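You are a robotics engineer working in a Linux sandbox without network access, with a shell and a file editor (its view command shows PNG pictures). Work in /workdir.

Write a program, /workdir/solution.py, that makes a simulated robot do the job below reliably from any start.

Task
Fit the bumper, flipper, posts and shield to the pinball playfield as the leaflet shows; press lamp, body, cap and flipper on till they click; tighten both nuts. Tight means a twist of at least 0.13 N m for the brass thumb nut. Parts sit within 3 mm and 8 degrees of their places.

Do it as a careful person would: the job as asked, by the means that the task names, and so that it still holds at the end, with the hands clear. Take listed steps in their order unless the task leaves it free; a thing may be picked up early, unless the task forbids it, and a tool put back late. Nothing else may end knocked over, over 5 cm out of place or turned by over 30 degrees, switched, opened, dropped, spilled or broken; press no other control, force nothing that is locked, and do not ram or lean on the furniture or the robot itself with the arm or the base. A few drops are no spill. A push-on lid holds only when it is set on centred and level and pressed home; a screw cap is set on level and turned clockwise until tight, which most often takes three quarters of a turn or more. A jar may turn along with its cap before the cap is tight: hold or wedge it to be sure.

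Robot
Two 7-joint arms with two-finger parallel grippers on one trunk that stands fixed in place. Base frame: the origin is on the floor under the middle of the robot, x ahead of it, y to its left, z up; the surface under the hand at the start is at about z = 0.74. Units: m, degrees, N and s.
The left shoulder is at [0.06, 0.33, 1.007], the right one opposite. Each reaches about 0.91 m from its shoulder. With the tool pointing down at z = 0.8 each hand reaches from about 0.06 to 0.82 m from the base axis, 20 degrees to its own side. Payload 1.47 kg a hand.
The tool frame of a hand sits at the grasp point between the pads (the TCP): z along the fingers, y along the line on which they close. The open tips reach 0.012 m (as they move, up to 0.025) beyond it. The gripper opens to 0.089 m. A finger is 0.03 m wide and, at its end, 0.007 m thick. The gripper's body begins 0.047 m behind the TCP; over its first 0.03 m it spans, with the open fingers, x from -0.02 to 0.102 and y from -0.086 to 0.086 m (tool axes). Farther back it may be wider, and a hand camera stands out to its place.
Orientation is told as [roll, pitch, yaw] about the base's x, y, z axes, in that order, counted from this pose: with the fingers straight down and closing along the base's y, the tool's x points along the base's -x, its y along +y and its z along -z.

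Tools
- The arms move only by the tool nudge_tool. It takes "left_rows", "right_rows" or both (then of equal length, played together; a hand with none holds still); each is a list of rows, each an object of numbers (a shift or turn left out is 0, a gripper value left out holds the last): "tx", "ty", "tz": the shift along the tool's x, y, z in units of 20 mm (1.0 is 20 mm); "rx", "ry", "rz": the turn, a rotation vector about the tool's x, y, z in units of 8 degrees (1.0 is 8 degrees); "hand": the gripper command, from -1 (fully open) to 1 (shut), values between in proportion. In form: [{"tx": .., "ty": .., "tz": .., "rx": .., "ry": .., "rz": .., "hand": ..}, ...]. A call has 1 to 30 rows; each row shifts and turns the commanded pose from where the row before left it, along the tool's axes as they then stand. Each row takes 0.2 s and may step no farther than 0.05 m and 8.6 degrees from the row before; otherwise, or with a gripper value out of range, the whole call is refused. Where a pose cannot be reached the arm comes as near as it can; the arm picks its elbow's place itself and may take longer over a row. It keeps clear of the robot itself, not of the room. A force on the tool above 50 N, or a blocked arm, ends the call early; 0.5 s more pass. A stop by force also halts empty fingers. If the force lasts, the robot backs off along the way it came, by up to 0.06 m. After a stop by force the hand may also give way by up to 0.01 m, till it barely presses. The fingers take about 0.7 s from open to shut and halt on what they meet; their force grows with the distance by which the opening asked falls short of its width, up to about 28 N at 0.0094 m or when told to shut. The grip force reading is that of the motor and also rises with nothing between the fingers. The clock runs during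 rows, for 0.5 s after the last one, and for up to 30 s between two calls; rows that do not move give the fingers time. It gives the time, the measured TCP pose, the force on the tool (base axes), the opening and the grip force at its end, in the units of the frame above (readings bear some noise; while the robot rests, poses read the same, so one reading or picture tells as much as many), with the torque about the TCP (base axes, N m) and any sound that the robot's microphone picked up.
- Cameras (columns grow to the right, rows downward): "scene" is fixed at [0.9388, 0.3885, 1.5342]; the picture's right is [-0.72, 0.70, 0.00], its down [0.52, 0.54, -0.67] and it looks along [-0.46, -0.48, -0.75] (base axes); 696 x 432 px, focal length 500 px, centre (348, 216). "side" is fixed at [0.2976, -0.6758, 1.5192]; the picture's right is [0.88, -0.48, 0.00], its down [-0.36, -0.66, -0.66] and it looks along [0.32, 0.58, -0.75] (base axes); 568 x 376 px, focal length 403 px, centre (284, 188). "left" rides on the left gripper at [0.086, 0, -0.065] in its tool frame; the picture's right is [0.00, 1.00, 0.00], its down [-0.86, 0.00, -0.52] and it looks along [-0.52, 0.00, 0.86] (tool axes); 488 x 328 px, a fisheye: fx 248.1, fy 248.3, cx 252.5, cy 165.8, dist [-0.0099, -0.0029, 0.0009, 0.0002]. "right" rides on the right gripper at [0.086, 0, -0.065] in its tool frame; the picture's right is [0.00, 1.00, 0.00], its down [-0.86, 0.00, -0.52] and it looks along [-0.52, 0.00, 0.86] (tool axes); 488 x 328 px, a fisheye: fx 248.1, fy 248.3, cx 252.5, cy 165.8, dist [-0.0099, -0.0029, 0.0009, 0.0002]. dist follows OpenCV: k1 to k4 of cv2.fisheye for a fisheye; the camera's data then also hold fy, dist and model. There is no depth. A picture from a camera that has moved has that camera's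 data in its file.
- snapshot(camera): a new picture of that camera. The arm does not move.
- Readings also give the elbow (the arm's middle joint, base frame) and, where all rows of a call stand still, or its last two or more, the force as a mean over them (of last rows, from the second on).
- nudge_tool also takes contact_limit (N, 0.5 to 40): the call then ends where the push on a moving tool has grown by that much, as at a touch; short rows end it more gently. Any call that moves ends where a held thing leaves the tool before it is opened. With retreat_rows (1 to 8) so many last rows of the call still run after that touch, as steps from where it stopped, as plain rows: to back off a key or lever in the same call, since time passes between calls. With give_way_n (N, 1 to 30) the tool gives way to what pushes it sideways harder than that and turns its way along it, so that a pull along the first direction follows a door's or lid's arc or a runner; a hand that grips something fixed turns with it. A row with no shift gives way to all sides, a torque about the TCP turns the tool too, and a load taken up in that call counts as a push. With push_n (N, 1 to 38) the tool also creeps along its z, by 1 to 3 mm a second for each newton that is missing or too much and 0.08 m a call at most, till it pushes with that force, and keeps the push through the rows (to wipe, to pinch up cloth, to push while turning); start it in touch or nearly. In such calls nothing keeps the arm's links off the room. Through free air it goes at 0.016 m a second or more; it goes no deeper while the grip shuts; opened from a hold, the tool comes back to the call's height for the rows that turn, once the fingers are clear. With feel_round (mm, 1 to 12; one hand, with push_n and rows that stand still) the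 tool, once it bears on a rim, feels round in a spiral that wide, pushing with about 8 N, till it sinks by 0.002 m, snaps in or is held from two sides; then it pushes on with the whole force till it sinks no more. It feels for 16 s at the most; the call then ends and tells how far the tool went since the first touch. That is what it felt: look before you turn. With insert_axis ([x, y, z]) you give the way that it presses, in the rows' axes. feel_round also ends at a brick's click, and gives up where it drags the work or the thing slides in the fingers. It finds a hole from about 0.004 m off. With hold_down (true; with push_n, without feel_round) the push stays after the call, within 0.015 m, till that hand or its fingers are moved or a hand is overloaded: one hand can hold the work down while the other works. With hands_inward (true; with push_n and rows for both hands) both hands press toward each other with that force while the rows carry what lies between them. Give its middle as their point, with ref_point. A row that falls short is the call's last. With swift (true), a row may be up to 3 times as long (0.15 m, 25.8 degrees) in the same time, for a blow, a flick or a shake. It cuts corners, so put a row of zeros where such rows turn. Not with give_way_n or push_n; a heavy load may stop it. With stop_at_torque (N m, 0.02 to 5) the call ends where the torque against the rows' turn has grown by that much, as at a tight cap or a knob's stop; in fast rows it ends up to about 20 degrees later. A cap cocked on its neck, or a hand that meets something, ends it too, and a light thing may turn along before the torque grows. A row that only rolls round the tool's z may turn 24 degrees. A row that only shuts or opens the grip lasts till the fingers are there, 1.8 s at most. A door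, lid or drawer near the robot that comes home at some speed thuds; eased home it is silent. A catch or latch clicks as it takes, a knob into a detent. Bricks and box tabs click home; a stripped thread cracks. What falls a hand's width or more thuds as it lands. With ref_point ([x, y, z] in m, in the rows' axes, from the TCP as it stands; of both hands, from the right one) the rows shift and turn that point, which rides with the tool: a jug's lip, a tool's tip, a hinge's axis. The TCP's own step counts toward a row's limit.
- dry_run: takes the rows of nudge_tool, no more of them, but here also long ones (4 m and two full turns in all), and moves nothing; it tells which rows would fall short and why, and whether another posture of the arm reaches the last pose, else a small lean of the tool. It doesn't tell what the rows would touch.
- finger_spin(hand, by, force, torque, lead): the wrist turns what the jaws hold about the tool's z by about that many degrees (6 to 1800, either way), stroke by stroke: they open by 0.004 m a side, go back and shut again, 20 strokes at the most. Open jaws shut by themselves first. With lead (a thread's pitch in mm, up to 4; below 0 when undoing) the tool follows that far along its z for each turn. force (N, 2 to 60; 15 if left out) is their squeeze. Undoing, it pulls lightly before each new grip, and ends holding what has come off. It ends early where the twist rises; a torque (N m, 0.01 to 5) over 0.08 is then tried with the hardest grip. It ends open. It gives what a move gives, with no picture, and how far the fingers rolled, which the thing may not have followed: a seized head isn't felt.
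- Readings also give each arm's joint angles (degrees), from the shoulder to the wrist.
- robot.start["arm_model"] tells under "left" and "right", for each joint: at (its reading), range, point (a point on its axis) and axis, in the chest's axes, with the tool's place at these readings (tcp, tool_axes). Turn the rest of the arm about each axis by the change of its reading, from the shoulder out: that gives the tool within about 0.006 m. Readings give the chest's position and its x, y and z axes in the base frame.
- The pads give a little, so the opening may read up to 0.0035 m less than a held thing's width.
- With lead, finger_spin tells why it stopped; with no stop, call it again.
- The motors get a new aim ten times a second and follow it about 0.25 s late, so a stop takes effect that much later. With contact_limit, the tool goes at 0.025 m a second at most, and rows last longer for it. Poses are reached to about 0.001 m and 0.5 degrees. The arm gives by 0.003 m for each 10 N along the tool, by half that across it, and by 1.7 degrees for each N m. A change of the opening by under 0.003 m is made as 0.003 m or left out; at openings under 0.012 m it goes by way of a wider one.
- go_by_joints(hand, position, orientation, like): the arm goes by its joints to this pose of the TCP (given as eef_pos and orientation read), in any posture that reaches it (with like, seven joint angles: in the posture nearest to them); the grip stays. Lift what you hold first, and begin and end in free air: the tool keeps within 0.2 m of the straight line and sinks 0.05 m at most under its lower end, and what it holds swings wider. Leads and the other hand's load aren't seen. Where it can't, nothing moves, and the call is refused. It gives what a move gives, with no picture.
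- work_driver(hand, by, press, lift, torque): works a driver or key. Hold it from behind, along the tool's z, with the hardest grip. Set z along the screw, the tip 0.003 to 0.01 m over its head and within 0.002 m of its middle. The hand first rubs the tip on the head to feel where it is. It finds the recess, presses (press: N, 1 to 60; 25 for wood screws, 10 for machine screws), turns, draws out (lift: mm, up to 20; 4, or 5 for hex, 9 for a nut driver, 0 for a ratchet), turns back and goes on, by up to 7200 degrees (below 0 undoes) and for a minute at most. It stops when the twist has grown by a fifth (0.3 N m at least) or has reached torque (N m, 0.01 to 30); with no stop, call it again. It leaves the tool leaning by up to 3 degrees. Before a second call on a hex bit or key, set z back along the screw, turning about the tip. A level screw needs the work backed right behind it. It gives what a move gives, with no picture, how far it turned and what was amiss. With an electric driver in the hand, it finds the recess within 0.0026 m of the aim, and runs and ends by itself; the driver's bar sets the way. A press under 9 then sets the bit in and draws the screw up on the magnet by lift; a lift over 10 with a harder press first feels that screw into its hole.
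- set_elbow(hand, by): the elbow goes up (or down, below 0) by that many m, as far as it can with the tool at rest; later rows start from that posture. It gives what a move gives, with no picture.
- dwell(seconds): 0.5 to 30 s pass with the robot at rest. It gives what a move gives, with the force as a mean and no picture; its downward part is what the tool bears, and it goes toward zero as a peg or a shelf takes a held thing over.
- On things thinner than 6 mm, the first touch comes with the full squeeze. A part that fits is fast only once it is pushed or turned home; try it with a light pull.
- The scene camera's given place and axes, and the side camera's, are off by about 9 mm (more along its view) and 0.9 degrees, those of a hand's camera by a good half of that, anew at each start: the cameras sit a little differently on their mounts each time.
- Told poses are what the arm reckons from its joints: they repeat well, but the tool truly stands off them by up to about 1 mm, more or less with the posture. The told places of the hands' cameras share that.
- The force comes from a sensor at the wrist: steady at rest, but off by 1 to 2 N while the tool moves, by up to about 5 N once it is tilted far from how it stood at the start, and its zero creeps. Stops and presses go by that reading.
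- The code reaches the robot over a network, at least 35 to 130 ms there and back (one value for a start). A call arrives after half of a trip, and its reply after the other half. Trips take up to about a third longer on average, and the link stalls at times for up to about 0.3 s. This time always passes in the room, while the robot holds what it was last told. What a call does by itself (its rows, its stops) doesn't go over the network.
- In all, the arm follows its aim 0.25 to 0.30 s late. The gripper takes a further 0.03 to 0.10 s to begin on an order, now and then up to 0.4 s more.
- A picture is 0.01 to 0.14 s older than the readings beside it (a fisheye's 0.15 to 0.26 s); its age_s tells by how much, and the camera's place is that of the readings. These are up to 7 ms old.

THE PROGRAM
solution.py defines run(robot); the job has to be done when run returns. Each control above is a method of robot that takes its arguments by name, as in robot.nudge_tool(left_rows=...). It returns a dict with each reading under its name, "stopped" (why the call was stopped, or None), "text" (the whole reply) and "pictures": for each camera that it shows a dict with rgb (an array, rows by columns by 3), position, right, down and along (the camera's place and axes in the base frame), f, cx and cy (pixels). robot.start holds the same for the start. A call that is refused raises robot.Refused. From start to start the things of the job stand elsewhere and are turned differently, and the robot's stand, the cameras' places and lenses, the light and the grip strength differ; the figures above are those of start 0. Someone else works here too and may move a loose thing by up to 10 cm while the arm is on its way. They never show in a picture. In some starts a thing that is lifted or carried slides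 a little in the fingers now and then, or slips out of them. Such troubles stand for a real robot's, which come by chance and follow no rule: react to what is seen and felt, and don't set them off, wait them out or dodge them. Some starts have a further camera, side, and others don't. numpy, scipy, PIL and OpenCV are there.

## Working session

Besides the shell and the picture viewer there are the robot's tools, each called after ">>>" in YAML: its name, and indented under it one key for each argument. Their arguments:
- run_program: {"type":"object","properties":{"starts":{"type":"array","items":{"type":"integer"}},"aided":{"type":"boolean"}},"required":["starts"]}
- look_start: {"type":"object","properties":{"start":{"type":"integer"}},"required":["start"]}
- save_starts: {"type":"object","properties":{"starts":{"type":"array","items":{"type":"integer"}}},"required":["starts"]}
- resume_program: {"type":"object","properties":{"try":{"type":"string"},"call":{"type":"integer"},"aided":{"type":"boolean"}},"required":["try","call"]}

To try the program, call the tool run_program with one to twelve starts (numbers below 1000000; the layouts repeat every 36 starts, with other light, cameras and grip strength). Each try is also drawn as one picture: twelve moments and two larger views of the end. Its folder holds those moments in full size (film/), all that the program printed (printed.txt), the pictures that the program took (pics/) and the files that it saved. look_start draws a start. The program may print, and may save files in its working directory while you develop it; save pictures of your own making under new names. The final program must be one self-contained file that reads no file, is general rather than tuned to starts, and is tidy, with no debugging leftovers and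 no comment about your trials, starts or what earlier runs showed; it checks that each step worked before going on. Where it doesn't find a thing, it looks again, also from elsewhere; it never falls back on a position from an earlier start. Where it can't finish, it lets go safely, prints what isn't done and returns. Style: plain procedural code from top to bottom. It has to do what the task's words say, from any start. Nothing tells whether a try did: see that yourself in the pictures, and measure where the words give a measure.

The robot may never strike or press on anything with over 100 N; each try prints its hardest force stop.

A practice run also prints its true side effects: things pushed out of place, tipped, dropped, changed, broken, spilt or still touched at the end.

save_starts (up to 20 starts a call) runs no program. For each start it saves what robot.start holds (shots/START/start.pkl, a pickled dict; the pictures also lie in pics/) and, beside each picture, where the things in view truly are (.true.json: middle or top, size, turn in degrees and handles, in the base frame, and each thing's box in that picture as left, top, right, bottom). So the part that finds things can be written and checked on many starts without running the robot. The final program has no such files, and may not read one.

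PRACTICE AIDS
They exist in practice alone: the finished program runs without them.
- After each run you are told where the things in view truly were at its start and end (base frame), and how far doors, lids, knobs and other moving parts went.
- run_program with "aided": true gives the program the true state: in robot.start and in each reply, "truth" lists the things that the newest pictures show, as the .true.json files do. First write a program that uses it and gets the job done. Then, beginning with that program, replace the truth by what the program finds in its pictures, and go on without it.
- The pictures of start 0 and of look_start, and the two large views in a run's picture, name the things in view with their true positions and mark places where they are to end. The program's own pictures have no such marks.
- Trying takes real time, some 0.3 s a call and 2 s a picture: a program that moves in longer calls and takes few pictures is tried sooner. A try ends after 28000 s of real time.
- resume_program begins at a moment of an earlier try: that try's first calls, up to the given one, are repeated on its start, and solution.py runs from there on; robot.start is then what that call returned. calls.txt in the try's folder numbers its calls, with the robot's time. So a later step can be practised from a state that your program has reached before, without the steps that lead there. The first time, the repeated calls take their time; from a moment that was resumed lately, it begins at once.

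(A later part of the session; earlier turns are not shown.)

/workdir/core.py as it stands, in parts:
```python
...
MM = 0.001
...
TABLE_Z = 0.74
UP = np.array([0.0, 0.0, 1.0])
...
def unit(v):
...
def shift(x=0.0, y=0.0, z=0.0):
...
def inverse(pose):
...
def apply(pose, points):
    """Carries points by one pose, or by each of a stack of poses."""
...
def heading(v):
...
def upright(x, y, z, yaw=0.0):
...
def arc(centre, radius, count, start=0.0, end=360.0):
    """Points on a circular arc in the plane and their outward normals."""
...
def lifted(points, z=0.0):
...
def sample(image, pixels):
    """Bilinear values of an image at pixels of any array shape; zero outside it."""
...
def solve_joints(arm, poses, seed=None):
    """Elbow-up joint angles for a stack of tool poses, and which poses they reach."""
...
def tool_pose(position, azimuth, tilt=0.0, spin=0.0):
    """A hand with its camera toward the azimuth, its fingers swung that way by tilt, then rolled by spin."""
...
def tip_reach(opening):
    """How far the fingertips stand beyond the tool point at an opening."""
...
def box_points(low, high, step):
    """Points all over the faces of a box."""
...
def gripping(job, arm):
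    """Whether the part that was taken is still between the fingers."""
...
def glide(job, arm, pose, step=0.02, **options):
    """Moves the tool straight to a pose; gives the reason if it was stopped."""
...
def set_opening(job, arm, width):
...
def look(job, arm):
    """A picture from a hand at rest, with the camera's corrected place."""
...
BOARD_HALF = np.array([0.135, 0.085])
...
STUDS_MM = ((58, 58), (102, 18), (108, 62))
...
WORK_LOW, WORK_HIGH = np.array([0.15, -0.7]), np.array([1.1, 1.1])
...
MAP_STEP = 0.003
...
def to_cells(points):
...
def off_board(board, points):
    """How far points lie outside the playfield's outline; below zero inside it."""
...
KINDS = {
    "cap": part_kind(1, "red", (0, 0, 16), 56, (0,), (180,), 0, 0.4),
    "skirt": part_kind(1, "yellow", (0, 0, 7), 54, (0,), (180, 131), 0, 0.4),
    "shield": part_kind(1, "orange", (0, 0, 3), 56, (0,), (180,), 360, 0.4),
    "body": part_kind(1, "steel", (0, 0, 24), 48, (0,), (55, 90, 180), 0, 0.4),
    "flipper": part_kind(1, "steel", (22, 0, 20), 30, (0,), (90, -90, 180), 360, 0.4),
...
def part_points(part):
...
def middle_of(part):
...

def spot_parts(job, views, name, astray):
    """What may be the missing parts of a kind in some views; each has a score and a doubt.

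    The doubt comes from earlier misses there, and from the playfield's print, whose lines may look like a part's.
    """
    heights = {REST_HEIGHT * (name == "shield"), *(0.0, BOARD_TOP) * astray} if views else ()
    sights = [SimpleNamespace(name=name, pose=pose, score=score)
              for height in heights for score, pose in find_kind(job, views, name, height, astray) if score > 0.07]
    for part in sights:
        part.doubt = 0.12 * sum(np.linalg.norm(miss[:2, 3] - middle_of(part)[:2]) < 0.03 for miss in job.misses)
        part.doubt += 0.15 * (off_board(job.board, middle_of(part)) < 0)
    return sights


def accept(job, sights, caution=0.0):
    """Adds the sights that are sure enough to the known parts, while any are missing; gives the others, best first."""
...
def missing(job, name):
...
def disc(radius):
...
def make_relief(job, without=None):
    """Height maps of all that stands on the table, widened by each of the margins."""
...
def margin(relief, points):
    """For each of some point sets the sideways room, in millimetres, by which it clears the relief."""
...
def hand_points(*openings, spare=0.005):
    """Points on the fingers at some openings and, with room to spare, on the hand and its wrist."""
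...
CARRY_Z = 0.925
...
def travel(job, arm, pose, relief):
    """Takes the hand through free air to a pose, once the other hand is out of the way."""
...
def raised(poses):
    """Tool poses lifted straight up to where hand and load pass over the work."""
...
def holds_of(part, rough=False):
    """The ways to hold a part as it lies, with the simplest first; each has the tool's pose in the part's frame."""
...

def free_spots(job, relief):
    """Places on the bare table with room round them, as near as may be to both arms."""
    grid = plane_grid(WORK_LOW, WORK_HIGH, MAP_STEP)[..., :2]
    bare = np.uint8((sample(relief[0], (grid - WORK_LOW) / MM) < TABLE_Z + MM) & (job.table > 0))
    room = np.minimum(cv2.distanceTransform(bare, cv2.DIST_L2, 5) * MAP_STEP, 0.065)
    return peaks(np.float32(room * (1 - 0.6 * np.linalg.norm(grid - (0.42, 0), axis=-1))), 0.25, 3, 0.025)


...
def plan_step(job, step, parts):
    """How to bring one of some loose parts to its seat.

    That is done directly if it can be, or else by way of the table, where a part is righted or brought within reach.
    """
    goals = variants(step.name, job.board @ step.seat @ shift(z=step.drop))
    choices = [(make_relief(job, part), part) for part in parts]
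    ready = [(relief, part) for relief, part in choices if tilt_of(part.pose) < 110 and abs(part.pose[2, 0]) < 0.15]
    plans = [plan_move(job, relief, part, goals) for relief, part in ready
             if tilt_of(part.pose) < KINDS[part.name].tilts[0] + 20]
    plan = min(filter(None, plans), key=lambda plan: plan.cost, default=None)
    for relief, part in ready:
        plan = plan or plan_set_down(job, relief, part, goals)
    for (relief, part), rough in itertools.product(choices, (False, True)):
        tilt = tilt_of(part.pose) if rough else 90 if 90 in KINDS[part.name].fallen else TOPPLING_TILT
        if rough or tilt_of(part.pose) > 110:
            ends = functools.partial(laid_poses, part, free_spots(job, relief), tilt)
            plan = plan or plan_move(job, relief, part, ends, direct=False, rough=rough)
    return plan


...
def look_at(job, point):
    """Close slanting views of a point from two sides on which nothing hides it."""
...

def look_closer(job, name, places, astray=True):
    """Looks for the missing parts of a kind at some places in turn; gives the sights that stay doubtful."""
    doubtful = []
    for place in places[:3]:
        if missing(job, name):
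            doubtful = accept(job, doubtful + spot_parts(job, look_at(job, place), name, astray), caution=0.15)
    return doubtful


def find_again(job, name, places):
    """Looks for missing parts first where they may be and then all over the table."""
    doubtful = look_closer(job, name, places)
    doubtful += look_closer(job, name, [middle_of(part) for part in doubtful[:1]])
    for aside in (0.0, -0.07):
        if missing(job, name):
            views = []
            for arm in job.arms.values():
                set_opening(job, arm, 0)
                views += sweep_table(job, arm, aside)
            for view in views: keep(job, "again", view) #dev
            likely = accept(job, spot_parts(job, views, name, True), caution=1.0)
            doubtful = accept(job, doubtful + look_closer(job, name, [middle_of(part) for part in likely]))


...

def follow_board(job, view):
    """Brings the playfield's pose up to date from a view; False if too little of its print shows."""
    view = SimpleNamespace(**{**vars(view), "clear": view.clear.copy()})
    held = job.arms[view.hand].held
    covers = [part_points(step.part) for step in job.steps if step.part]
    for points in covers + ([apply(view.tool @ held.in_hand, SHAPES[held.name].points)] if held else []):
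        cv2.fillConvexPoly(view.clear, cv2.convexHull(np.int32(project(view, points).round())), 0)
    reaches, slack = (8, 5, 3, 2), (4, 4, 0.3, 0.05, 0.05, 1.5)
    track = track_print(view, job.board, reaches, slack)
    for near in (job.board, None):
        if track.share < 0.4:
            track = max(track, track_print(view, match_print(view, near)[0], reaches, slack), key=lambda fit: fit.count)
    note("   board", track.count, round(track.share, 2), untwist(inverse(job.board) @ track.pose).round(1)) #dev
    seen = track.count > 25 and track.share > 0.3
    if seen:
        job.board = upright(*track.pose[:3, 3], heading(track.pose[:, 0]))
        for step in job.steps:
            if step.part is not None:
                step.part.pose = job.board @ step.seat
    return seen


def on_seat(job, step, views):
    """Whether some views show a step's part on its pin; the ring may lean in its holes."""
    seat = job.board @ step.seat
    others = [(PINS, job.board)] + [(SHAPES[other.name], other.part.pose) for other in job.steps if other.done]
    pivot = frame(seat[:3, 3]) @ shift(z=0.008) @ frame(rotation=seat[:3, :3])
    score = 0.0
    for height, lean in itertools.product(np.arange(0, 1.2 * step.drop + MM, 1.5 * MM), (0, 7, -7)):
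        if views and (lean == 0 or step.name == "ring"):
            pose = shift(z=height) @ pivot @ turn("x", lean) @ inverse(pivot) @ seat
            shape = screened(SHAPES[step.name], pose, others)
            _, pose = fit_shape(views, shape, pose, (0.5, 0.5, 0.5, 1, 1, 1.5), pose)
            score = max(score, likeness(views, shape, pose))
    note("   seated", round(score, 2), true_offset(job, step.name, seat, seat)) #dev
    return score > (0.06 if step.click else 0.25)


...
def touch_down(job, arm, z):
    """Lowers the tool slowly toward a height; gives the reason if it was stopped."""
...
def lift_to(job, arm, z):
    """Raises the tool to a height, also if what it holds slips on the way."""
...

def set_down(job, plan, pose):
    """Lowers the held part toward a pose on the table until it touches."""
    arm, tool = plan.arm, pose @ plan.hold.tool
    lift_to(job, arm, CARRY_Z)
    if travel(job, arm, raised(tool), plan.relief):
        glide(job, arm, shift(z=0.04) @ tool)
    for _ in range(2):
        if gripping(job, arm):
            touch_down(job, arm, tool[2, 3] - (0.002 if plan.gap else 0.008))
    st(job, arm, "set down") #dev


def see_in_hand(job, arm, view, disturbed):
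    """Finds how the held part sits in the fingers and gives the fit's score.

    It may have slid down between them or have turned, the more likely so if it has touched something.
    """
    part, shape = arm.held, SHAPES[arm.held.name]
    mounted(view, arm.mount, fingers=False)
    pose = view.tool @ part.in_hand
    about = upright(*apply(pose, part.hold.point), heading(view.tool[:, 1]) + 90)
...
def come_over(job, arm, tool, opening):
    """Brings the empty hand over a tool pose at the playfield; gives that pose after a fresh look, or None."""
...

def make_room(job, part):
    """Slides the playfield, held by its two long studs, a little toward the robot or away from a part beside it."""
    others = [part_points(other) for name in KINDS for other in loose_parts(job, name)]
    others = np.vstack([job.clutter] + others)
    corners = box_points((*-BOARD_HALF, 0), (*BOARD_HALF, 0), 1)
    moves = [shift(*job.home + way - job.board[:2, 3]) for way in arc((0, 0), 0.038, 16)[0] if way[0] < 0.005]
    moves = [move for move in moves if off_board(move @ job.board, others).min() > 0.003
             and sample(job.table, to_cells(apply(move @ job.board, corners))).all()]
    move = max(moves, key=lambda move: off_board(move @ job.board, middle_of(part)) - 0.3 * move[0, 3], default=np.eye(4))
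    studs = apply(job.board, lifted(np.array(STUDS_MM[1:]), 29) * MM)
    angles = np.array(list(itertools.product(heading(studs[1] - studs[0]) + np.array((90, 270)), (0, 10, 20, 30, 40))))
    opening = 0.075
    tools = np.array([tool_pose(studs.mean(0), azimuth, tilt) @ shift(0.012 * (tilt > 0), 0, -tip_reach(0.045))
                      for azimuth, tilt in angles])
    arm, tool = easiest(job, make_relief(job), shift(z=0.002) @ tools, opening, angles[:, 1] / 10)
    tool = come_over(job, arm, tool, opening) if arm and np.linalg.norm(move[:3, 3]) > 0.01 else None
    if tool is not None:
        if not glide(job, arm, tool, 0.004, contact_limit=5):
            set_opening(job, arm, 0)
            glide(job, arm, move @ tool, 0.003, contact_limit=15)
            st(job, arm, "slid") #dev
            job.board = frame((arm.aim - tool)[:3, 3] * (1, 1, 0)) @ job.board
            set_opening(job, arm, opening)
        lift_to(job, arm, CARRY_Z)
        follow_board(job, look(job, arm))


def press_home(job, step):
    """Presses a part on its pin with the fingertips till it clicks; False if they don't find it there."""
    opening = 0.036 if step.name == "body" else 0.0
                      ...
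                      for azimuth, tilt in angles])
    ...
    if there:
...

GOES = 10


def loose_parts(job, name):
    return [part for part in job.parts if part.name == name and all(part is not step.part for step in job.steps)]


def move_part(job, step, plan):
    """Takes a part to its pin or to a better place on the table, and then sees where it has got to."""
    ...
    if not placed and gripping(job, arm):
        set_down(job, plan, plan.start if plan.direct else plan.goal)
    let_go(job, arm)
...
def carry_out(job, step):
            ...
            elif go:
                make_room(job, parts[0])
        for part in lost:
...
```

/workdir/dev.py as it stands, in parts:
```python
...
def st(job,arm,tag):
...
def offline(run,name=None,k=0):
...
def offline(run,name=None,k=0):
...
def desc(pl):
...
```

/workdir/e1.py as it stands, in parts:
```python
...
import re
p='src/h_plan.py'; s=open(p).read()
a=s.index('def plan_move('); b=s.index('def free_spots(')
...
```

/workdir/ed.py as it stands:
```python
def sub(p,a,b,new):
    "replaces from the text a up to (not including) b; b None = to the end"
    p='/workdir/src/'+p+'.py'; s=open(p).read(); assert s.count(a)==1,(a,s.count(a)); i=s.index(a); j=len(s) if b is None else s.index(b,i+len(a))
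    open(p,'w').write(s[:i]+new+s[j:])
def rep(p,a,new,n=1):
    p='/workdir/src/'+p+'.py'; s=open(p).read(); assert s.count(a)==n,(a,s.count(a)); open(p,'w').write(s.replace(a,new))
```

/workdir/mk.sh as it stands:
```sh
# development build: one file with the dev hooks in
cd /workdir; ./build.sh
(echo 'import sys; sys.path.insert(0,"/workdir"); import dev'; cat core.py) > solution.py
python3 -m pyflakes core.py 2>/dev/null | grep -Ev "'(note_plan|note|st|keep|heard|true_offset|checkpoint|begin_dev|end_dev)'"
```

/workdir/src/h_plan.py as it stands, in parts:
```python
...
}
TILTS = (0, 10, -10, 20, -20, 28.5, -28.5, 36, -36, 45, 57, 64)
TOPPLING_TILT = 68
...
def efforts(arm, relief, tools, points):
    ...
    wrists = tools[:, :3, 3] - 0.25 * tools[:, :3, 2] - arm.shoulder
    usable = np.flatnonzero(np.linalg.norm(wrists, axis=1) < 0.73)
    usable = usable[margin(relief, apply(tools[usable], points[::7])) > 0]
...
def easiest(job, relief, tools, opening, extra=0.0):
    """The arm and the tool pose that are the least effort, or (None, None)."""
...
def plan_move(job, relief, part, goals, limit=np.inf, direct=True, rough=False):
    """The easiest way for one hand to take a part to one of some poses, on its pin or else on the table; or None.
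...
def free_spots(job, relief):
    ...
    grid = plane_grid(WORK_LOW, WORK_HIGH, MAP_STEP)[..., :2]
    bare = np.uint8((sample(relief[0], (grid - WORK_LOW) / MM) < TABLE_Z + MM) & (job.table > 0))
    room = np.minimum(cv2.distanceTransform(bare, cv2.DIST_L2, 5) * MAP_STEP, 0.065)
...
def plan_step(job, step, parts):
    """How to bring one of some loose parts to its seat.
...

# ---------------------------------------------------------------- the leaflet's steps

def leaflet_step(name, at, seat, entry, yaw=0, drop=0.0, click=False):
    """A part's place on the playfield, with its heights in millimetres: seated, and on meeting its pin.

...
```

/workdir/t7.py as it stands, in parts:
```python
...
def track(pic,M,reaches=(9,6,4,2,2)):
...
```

View /workdir/v/m.png

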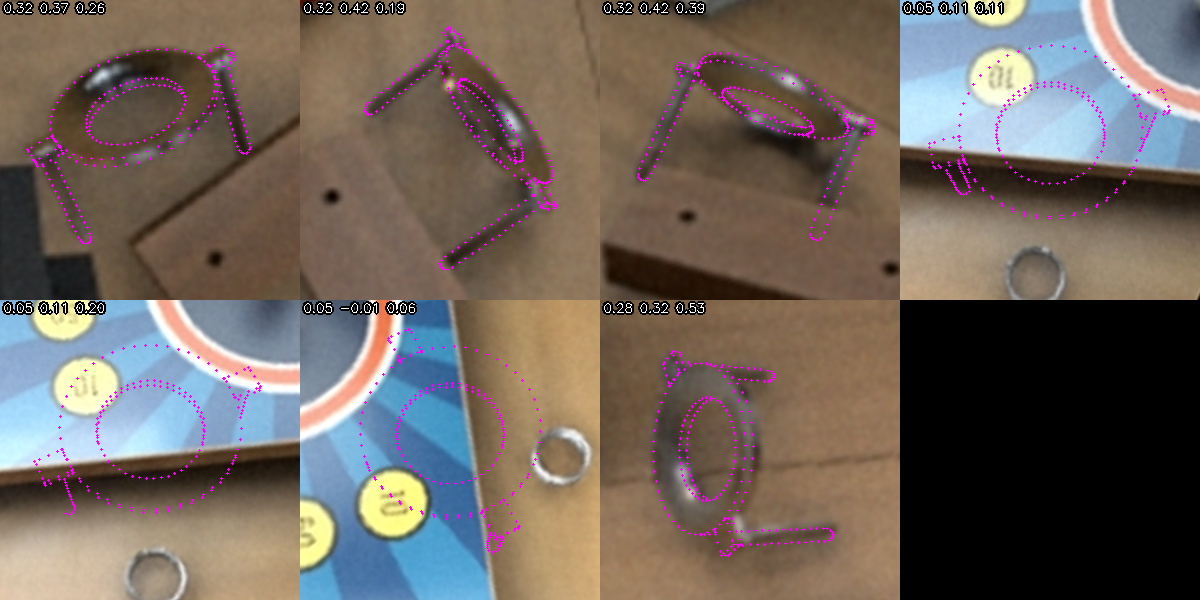

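```bash
cd /workdir && cat > e3.py <<'E'
from ed import *
sub('i_look','def look_closer(','def find_again','''def look_closer(job, name, places, astray=True):
    """Looks for the missing parts of a kind at some places in turn; gives the sights that stay doubtful.

    What shows far from the place counts for less.
    """
    doubtful = []
    for place in places[:3]:
        sights = spot_parts(job, look_at(job, place), name, astray) if missing(job, name) else []
        for part in sights:
            part.score *= np.interp(np.linalg.norm((middle_of(part) - place)[:2]), (0.08, 0.16), (1.0, 0.6))
        doubtful = accept(job, doubtful + sights, caution=0.15)
    return doubtful


''')
sub('i_look','''        job.board = upright(*track.pose''','def on_seat','''        move_board(job, upright(*track.pose[:3, 3], heading(track.pose[:, 0])))
    return seen


''')
rep('i_look','def follow_board(','''def move_board(job, pose):
    job.board = pose
    for step in job.steps:
        if step.part:
            step.part.pose = pose @ step.seat


def follow_board(''')
rep('k_run','''def loose_parts(job, name):
    return [part for part in job.parts if part.name == name and all(part is not step.part for step in job.steps)]


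''','')
rep('h_plan','''

# ---------------------------------------------------------------- the leaflet's steps
''','''

def plan_slide(job, part):
    """A free place for the playfield, near its first one and no farther off, where it least hinders taking a part."""
    others = np.vstack([job.clutter] + [part_points(other) for name in KINDS for other in loose_parts(job, name)])
    corners = box_points((*-BOARD_HALF, 0), (*BOARD_HALF, 0), 1)
    before, choices = job.board, [(np.inf, job.board)]
    for way in arc((0, 0), 0.038, 9, 85, 275)[0]:
        pose = shift(*job.home + way - before[:2, 3]) @ before
        if off_board(pose, others).min() > 0.003 and sample(job.table, to_cells(apply(pose, corners))).all():
            move_board(job, pose)
            plan = plan_move(job, make_relief(job, part), part, part.pose[None], direct=False)
            choices.append(((plan.cost if plan else 99) - 20 * off_board(pose, middle_of(part)), pose))
    move_board(job, before)
    return min(choices, key=lambda choice: choice[0])[1]


# ---------------------------------------------------------------- the leaflet's steps
''')
s=open('src/h_plan.py').read()+'''

def loose_parts(job, name):
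    return [part for part in job.parts if part.name == name and all(part is not step.part for step in job.steps)]
'''
open('src/h_plan.py','w').write(s)
sub('j_hand','def make_room(','def press_home','''def slide_board(job, pose):
    """Slides the playfield to a pose, holding it across its two long studs."""
    move, opening = pose @ inverse(job.board), 0.076
    studs = apply(job.board, lifted(np.array(STUDS_MM[1:]) * MM))
    choices = np.array(list(itertools.product((0.008, 0.014, 0.02), (90, 270), (0, 10, 20, 30, 40))))
    tools = np.array([tool_pose(studs.mean(0) + height * UP, heading(studs[1] - studs[0]) + azimuth, tilt)
                      for height, azimuth, tilt in choices]) @ shift(z=0.004 - tip_reach(0.05))
    tools[:, 2, 3] += 0.015 * tools[:, 2, 0]
    arm, tool = easiest(job, make_relief(job), tools, opening, choices @ (200, 0, 0.05))
    tool = come_over(job, arm, tool, opening) if arm and np.linalg.norm(move[:3, 3]) > 0.01 else None
    if tool is not None:
        if not glide(job, arm, tool, 0.004, contact_limit=5):
            set_opening(job, arm, 0)
            glide(job, arm, move @ tool, 0.003, contact_limit=15)
            st(job, arm, "slid") #dev
            move_board(job, shift(*(arm.aim - tool)[:2, 3]) @ job.board)
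            set_opening(job, arm, opening)
        lift_to(job, arm, CARRY_Z)
        follow_board(job, look(job, arm))


''')
rep('k_run','make_room(job, parts[0])','slide_board(job, plan_slide(job, parts[0]))')
sub('j_hand','def set_down(','def see_in_hand','''def set_down(job, plan):
    """Lowers the held part to the table until it touches, where planned or else where it was taken."""
    arm, tool = plan.arm, plan.goal @ plan.hold.tool
    lift_to(job, arm, CARRY_Z)
    if plan.direct or not travel(job, arm, raised(tool), plan.relief):
        job.misses += [tool] * (not plan.direct)
        tool = plan.start @ plan.hold.tool
        if not travel(job, arm, raised(tool), plan.relief) and gripping(job, arm):
            glide(job, arm, raised(tool))
    if gripping(job, arm):
        glide(job, arm, shift(z=0.04) @ tool)
    for _ in range(2):
        if gripping(job, arm):
            touch_down(job, arm, tool[2, 3] - (0.002 if plan.gap else 0.008))
    st(job, arm, "set down") #dev


''')
rep('k_run','set_down(job, plan, plan.start if plan.direct else plan.goal)','set_down(job, plan)')
rep('h_plan','''    usable = np.flatnonzero(np.linalg.norm(wrists, axis=1) < 0.73)''','''    usable = np.flatnonzero((np.linalg.norm(wrists, axis=1) < 0.73) & (-arm.side * heading(wrists.T) < 60))''')
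rep('h_plan','''    bare = np.uint8((sample(relief[0], (grid - WORK_LOW) / MM) < TABLE_Z + MM) & (job.table > 0))''','''    bare = (sample(relief[0], (grid - WORK_LOW) / MM) < TABLE_Z + MM) * cv2.erode(job.table, disc(12))''')
rep('k_run','GOES = 10','GOES = 14')
E
python3 e3.py; sh mk.sh; cat > t59.py <<'E'
from dev import *
job,step=offline('023_start33','shield'); t=time.time(); part=loose_parts(job,'shield')[0]
p=plan_slide(job,part); print((p-job.board)[:3,3],time.time()-t); move_board(job,p); print(desc(plan_step(job,step,[part])))
for run in sorted(glob.glob('runs/02[23]_*')):
    run=run[5:]; out=[]
    for name in ('ring','lamp'):
        job,step=offline(run,name); pl=plan_step(job,step,loose_parts(job,name))
        out.append('NONE' if not pl else 'd' if pl.direct else f"{'r' if pl.hold.rough else 's'}{pl.goal[:2,3].round(2)}")
    print(run[9:],*out,end='; ',flush=True)
E
python3 t59.py
```

```text
[-0.035 -0.013  0.   ] 3.066358804702759
right STAGE rough c9.7 w56/70 az42 t64 > az102 t64 tilt 0>0
15 d d; 23 NONE s[0.49 0.2 ]; 26 d s[0.56 0.09]; 27 d d; 28 d d; 29 d d; 30 d d; 31 r[0.68 0.41] d; 32 d d; 33 d r[ 0.62 -0.22]; 34 d d; 35 d d; 1 d d; 18 d s[ 0.5  -0.11]; 19 d r[ 0.75 -0.1 ]; 2 d d; 20 d d; 21 d d; 24 d d; 33 d r[ 0.62 -0.22]; 4 d d; 5 d d; 6 d s[ 0.53 -0.32]; 7 d d; 
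```

```bash
cd /workdir && cat > e4.py <<'E'
from ed import *
rep('h_plan','''def free_spots(job, relief):
    """Places on the bare table with room round them, as near as may be to both arms."""''','''def free_spots(job, relief, inset=0.0):
    """Places on the bare table with room round them, and an inset more to its edge, as near as may be to both arms."""''')
rep('h_plan','disc(12))','disc(int(inset / MAP_STEP)))')
rep('h_plan','free_spots(job, relief), tilt)','free_spots(job, relief, 0.0 if rough else 0.05), tilt)')
rep('h_plan','0.25, 3, 0.025)','0.2, 4, 0.025)')
E
python3 e4.py; sh mk.sh; cat > t59.py <<'E'
from dev import *
job,step=offline('023_start33','shield'); t=time.time(); part=loose_parts(job,'shield')[0]; b=job.board
for way in arc((0, 0), 0.038, 9, 85, 275)[0][3:]:
  move_board(job,shift(*way)@b); relief=make_relief(job,part); print(way)
  for hold in holds_of(part):
   if hold.opening-hold.width<0.01:
    arm=job.arms['left']
    P=hand_points(hold.width,hold.opening); t=part.pose@hold.tool
    o=shift(*0.008*unit((t[:3,3]-0.25*t[:3,2]-arm.shoulder)[:2]))@t
    q,ok=solve_joints(arm,np.array([t,o,raised(o)]))
    if ok[0] and t[2,0]<0.86:
        W=apply(t,P); m=margin(relief,W[:,None]); bad=P[m==0]
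        print(f"  t{np.degrees(np.arcsin(t[2,0])):.0f} z{t[2,3]:.3f}",ok*1,q[:,3].round(),margin(relief,W[None]),len(bad))
E
python3 t59.py | paste - - - - - -
```

```text
[-0.035  0.014]	  t45 z0.770 [1 0 1] [33. 28. 32.] [0] 1	  t57 z0.769 [1 1 1] [44. 38. 52.] [0] 12	  t57 z0.774 [1 1 1] [42. 35. 50.] [0] 8	  t45 z0.770 [1 1 1] [43. 33. 43.] [0] 2	[-0.038  0.   ]
  t45 z0.770 [1 0 1] [33. 28. 32.] [0] 1	  t57 z0.769 [1 1 1] [44. 38. 52.] [0] 13	  t57 z0.774 [1 1 1] [42. 35. 50.] [0] 8	  t45 z0.770 [1 1 1] [43. 33. 43.] [0] 2	[-0.035 -0.014]	  t45 z0.770 [1 0 1] [33. 28. 32.] [0] 1
  t57 z0.769 [1 1 1] [44. 38. 52.] [0] 18	  t57 z0.774 [1 1 1] [42. 35. 50.] [0] 11	  t45 z0.770 [1 1 1] [43. 33. 43.] [0] 4	[-0.028 -0.026]	  t45 z0.770 [1 0 1] [33. 28. 32.] [2] 0	  t57 z0.769 [1 1 1] [44. 38. 52.] [0] 17
  t57 z0.774 [1 1 1] [42. 35. 50.] [0] 10	  t45 z0.770 [1 1 1] [43. 33. 43.] [0] 2	[-0.017 -0.034]	  t45 z0.770 [1 0 1] [33. 28. 32.] [0] 2	  t57 z0.769 [1 1 1] [44. 38. 52.] [0] 18	  t57 z0.774 [1 1 1] [42. 35. 50.] [0] 14
  t45 z0.770 [1 1 1] [43. 33. 43.] [0] 2	[-0.004 -0.038]	  t45 z0.770 [1 0 1] [33. 28. 32.] [0] 4	  t57 z0.769 [1 1 1] [44. 38. 52.] [0] 23	  t57 z0.774 [1 1 1] [42. 35. 50.] [0] 15	  t45 z0.770 [1 1 1] [43. 33. 43.] [0] 6
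```

```bash
cd /workdir && sed -i 's/36, -36, 45, 57, 64)/36, -36, 45, 51, 57, 64)/' src/h_plan.py && sh mk.sh && cat > t59.py <<'E'
from dev import *
job,step=offline('023_start33','shield'); t=time.time(); part=loose_parts(job,'shield')[0]; print(desc(plan_step(job,step,[part])))
p=plan_slide(job,part); print((p-job.board)[:3,3],time.time()-t); move_board(job,p); print(desc(plan_step(job,step,[part])))
job,step=offline('022_start23','ring'); job.home=job.board[:2,3]; part=loose_parts(job,'ring')[0]; print(desc(plan_step(job,step,[part])))
p=plan_slide(job,part); print((p-job.board)[:3,3],time.time()-t); move_board(job,p); print(desc(plan_step(job,step,[part])))
E
python3 t59.py; python3 t36.py 022_start23:ring 022_start31:ring
```

```text
[-0.035  0.014]
  t45 z0.770 [1 0 1] [33. 28. 32.] [0] 1
  t51 z0.770 [1 1 1] [42. 32. 46.] [0] 5
  t57 z0.769 [1 1 1] [44. 38. 52.] [0] 12
  t51 z0.775 [1 1 1] [38. 22. 43.] [0] 4
  t57 z0.774 [1 1 1] [42. 35. 50.] [0] 8
  t45 z0.770 [1 1 1] [43. 33. 43.] [0] 2
[-0.038  0.   ]
  t45 z0.770 [1 0 1] [33. 28. 32.] [0] 1
  t51 z0.770 [1 1 1] [42. 32. 46.] [0] 5
  t57 z0.769 [1 1 1] [44. 38. 52.] [0] 13
  t51 z0.775 [1 1 1] [38. 22. 43.] [0] 3
  t57 z0.774 [1 1 1] [42. 35. 50.] [0] 8
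  t45 z0.770 [1 1 1] [43. 33. 43.] [0] 2
[-0.035 -0.014]
  t45 z0.770 [1 0 1] [33. 28. 32.] [0] 1
  t51 z0.770 [1 1 1] [42. 32. 46.] [0] 8
  t57 z0.769 [1 1 1] [44. 38. 52.] [0] 18
  t51 z0.775 [1 1 1] [38. 22. 43.] [0] 4
  t57 z0.774 [1 1 1] [42. 35. 50.] [0] 11
  t45 z0.770 [1 1 1] [43. 33. 43.] [0] 4
[-0.028 -0.026]
  t45 z0.770 [1 0 1] [33. 28. 32.] [2] 0
  t51 z0.770 [1 1 1] [42. 32. 46.] [0] 6
  t57 z0.769 [1 1 1] [44. 38. 52.] [0] 17
  t51 z0.775 [1 1 1] [38. 22. 43.] [0] 5
  t57 z0.774 [1 1 1] [42. 35. 50.] [0] 10
  t45 z0.770 [1 1 1] [43. 33. 43.] [0] 2
[-0.017 -0.034]
  t45 z0.770 [1 0 1] [33. 28. 32.] [0] 2
  t51 z0.770 [1 1 1] [42. 32. 46.] [0] 7
  t57 z0.769 [1 1 1] [44. 38. 52.] [0] 18
  t51 z0.775 [1 1 1] [38. 22. 43.] [0] 6
  t57 z0.774 [1 1 1] [42. 35. 50.] [0] 14
  t45 z0.770 [1 1 1] [43. 33. 43.] [0] 2
[-0.004 -0.038]
  t45 z0.770 [1 0 1] [33. 28. 32.] [0] 4
  t51 z0.770 [1 1 1] [42. 32. 46.] [0] 7
  t57 z0.769 [1 1 1] [44. 38. 52.] [0] 23
  t51 z0.775 [1 1 1] [38. 22. 43.] [0] 6
  t57 z0.774 [1 1 1] [42. 35. 50.] [0] 15
  t45 z0.770 [1 1 1] [43. 33. 43.] [0] 6
```

View /workdir/v/m.png

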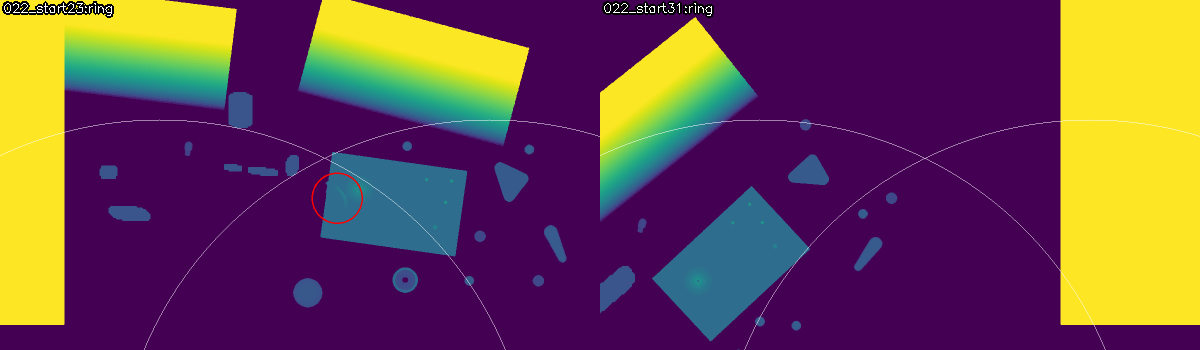

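```bash
cd /workdir && cat > e5.py <<'E'
from ed import *
rep('f_find','''        part.doubt += 0.15 * (off_board(job.board, middle_of(part)) < 0)
    return sights
''','''        part.doubt += 0.15 * (off_board(job.board, middle_of(part)) < 0)
    return [part for part in sights if not pierces(job.board, part)]
''')
rep('f_find','def spot_parts(','''def pierces(board, part):
    """Whether a part would have to pass through the playfield's plate."""
    points = part_points(part)
    return ((off_board(board, points) < -0.003) & (abs(points[:, 2] - board[2, 3] + 0.008) < 0.004)).any()


def spot_parts(''')
E
python3 e5.py; sh mk.sh; cat > t59.py <<'E'
from dev import *
job,step=offline('023_start33','shield'); t=time.time(); part=loose_parts(job,'shield')[0]; print(desc(plan_step(job,step,[part])))
p=plan_slide(job,part); print((p-job.board)[:3,3],time.time()-t); move_board(job,p); print(desc(plan_step(job,step,[part])))
E
python3 t59.py
```

```text
NO PLAN
[-0.035 -0.013  0.   ] 27.569708585739136
right STAGE rough c9.9 w56/70 az42 t64 > az102 t64 tilt 0>0
```

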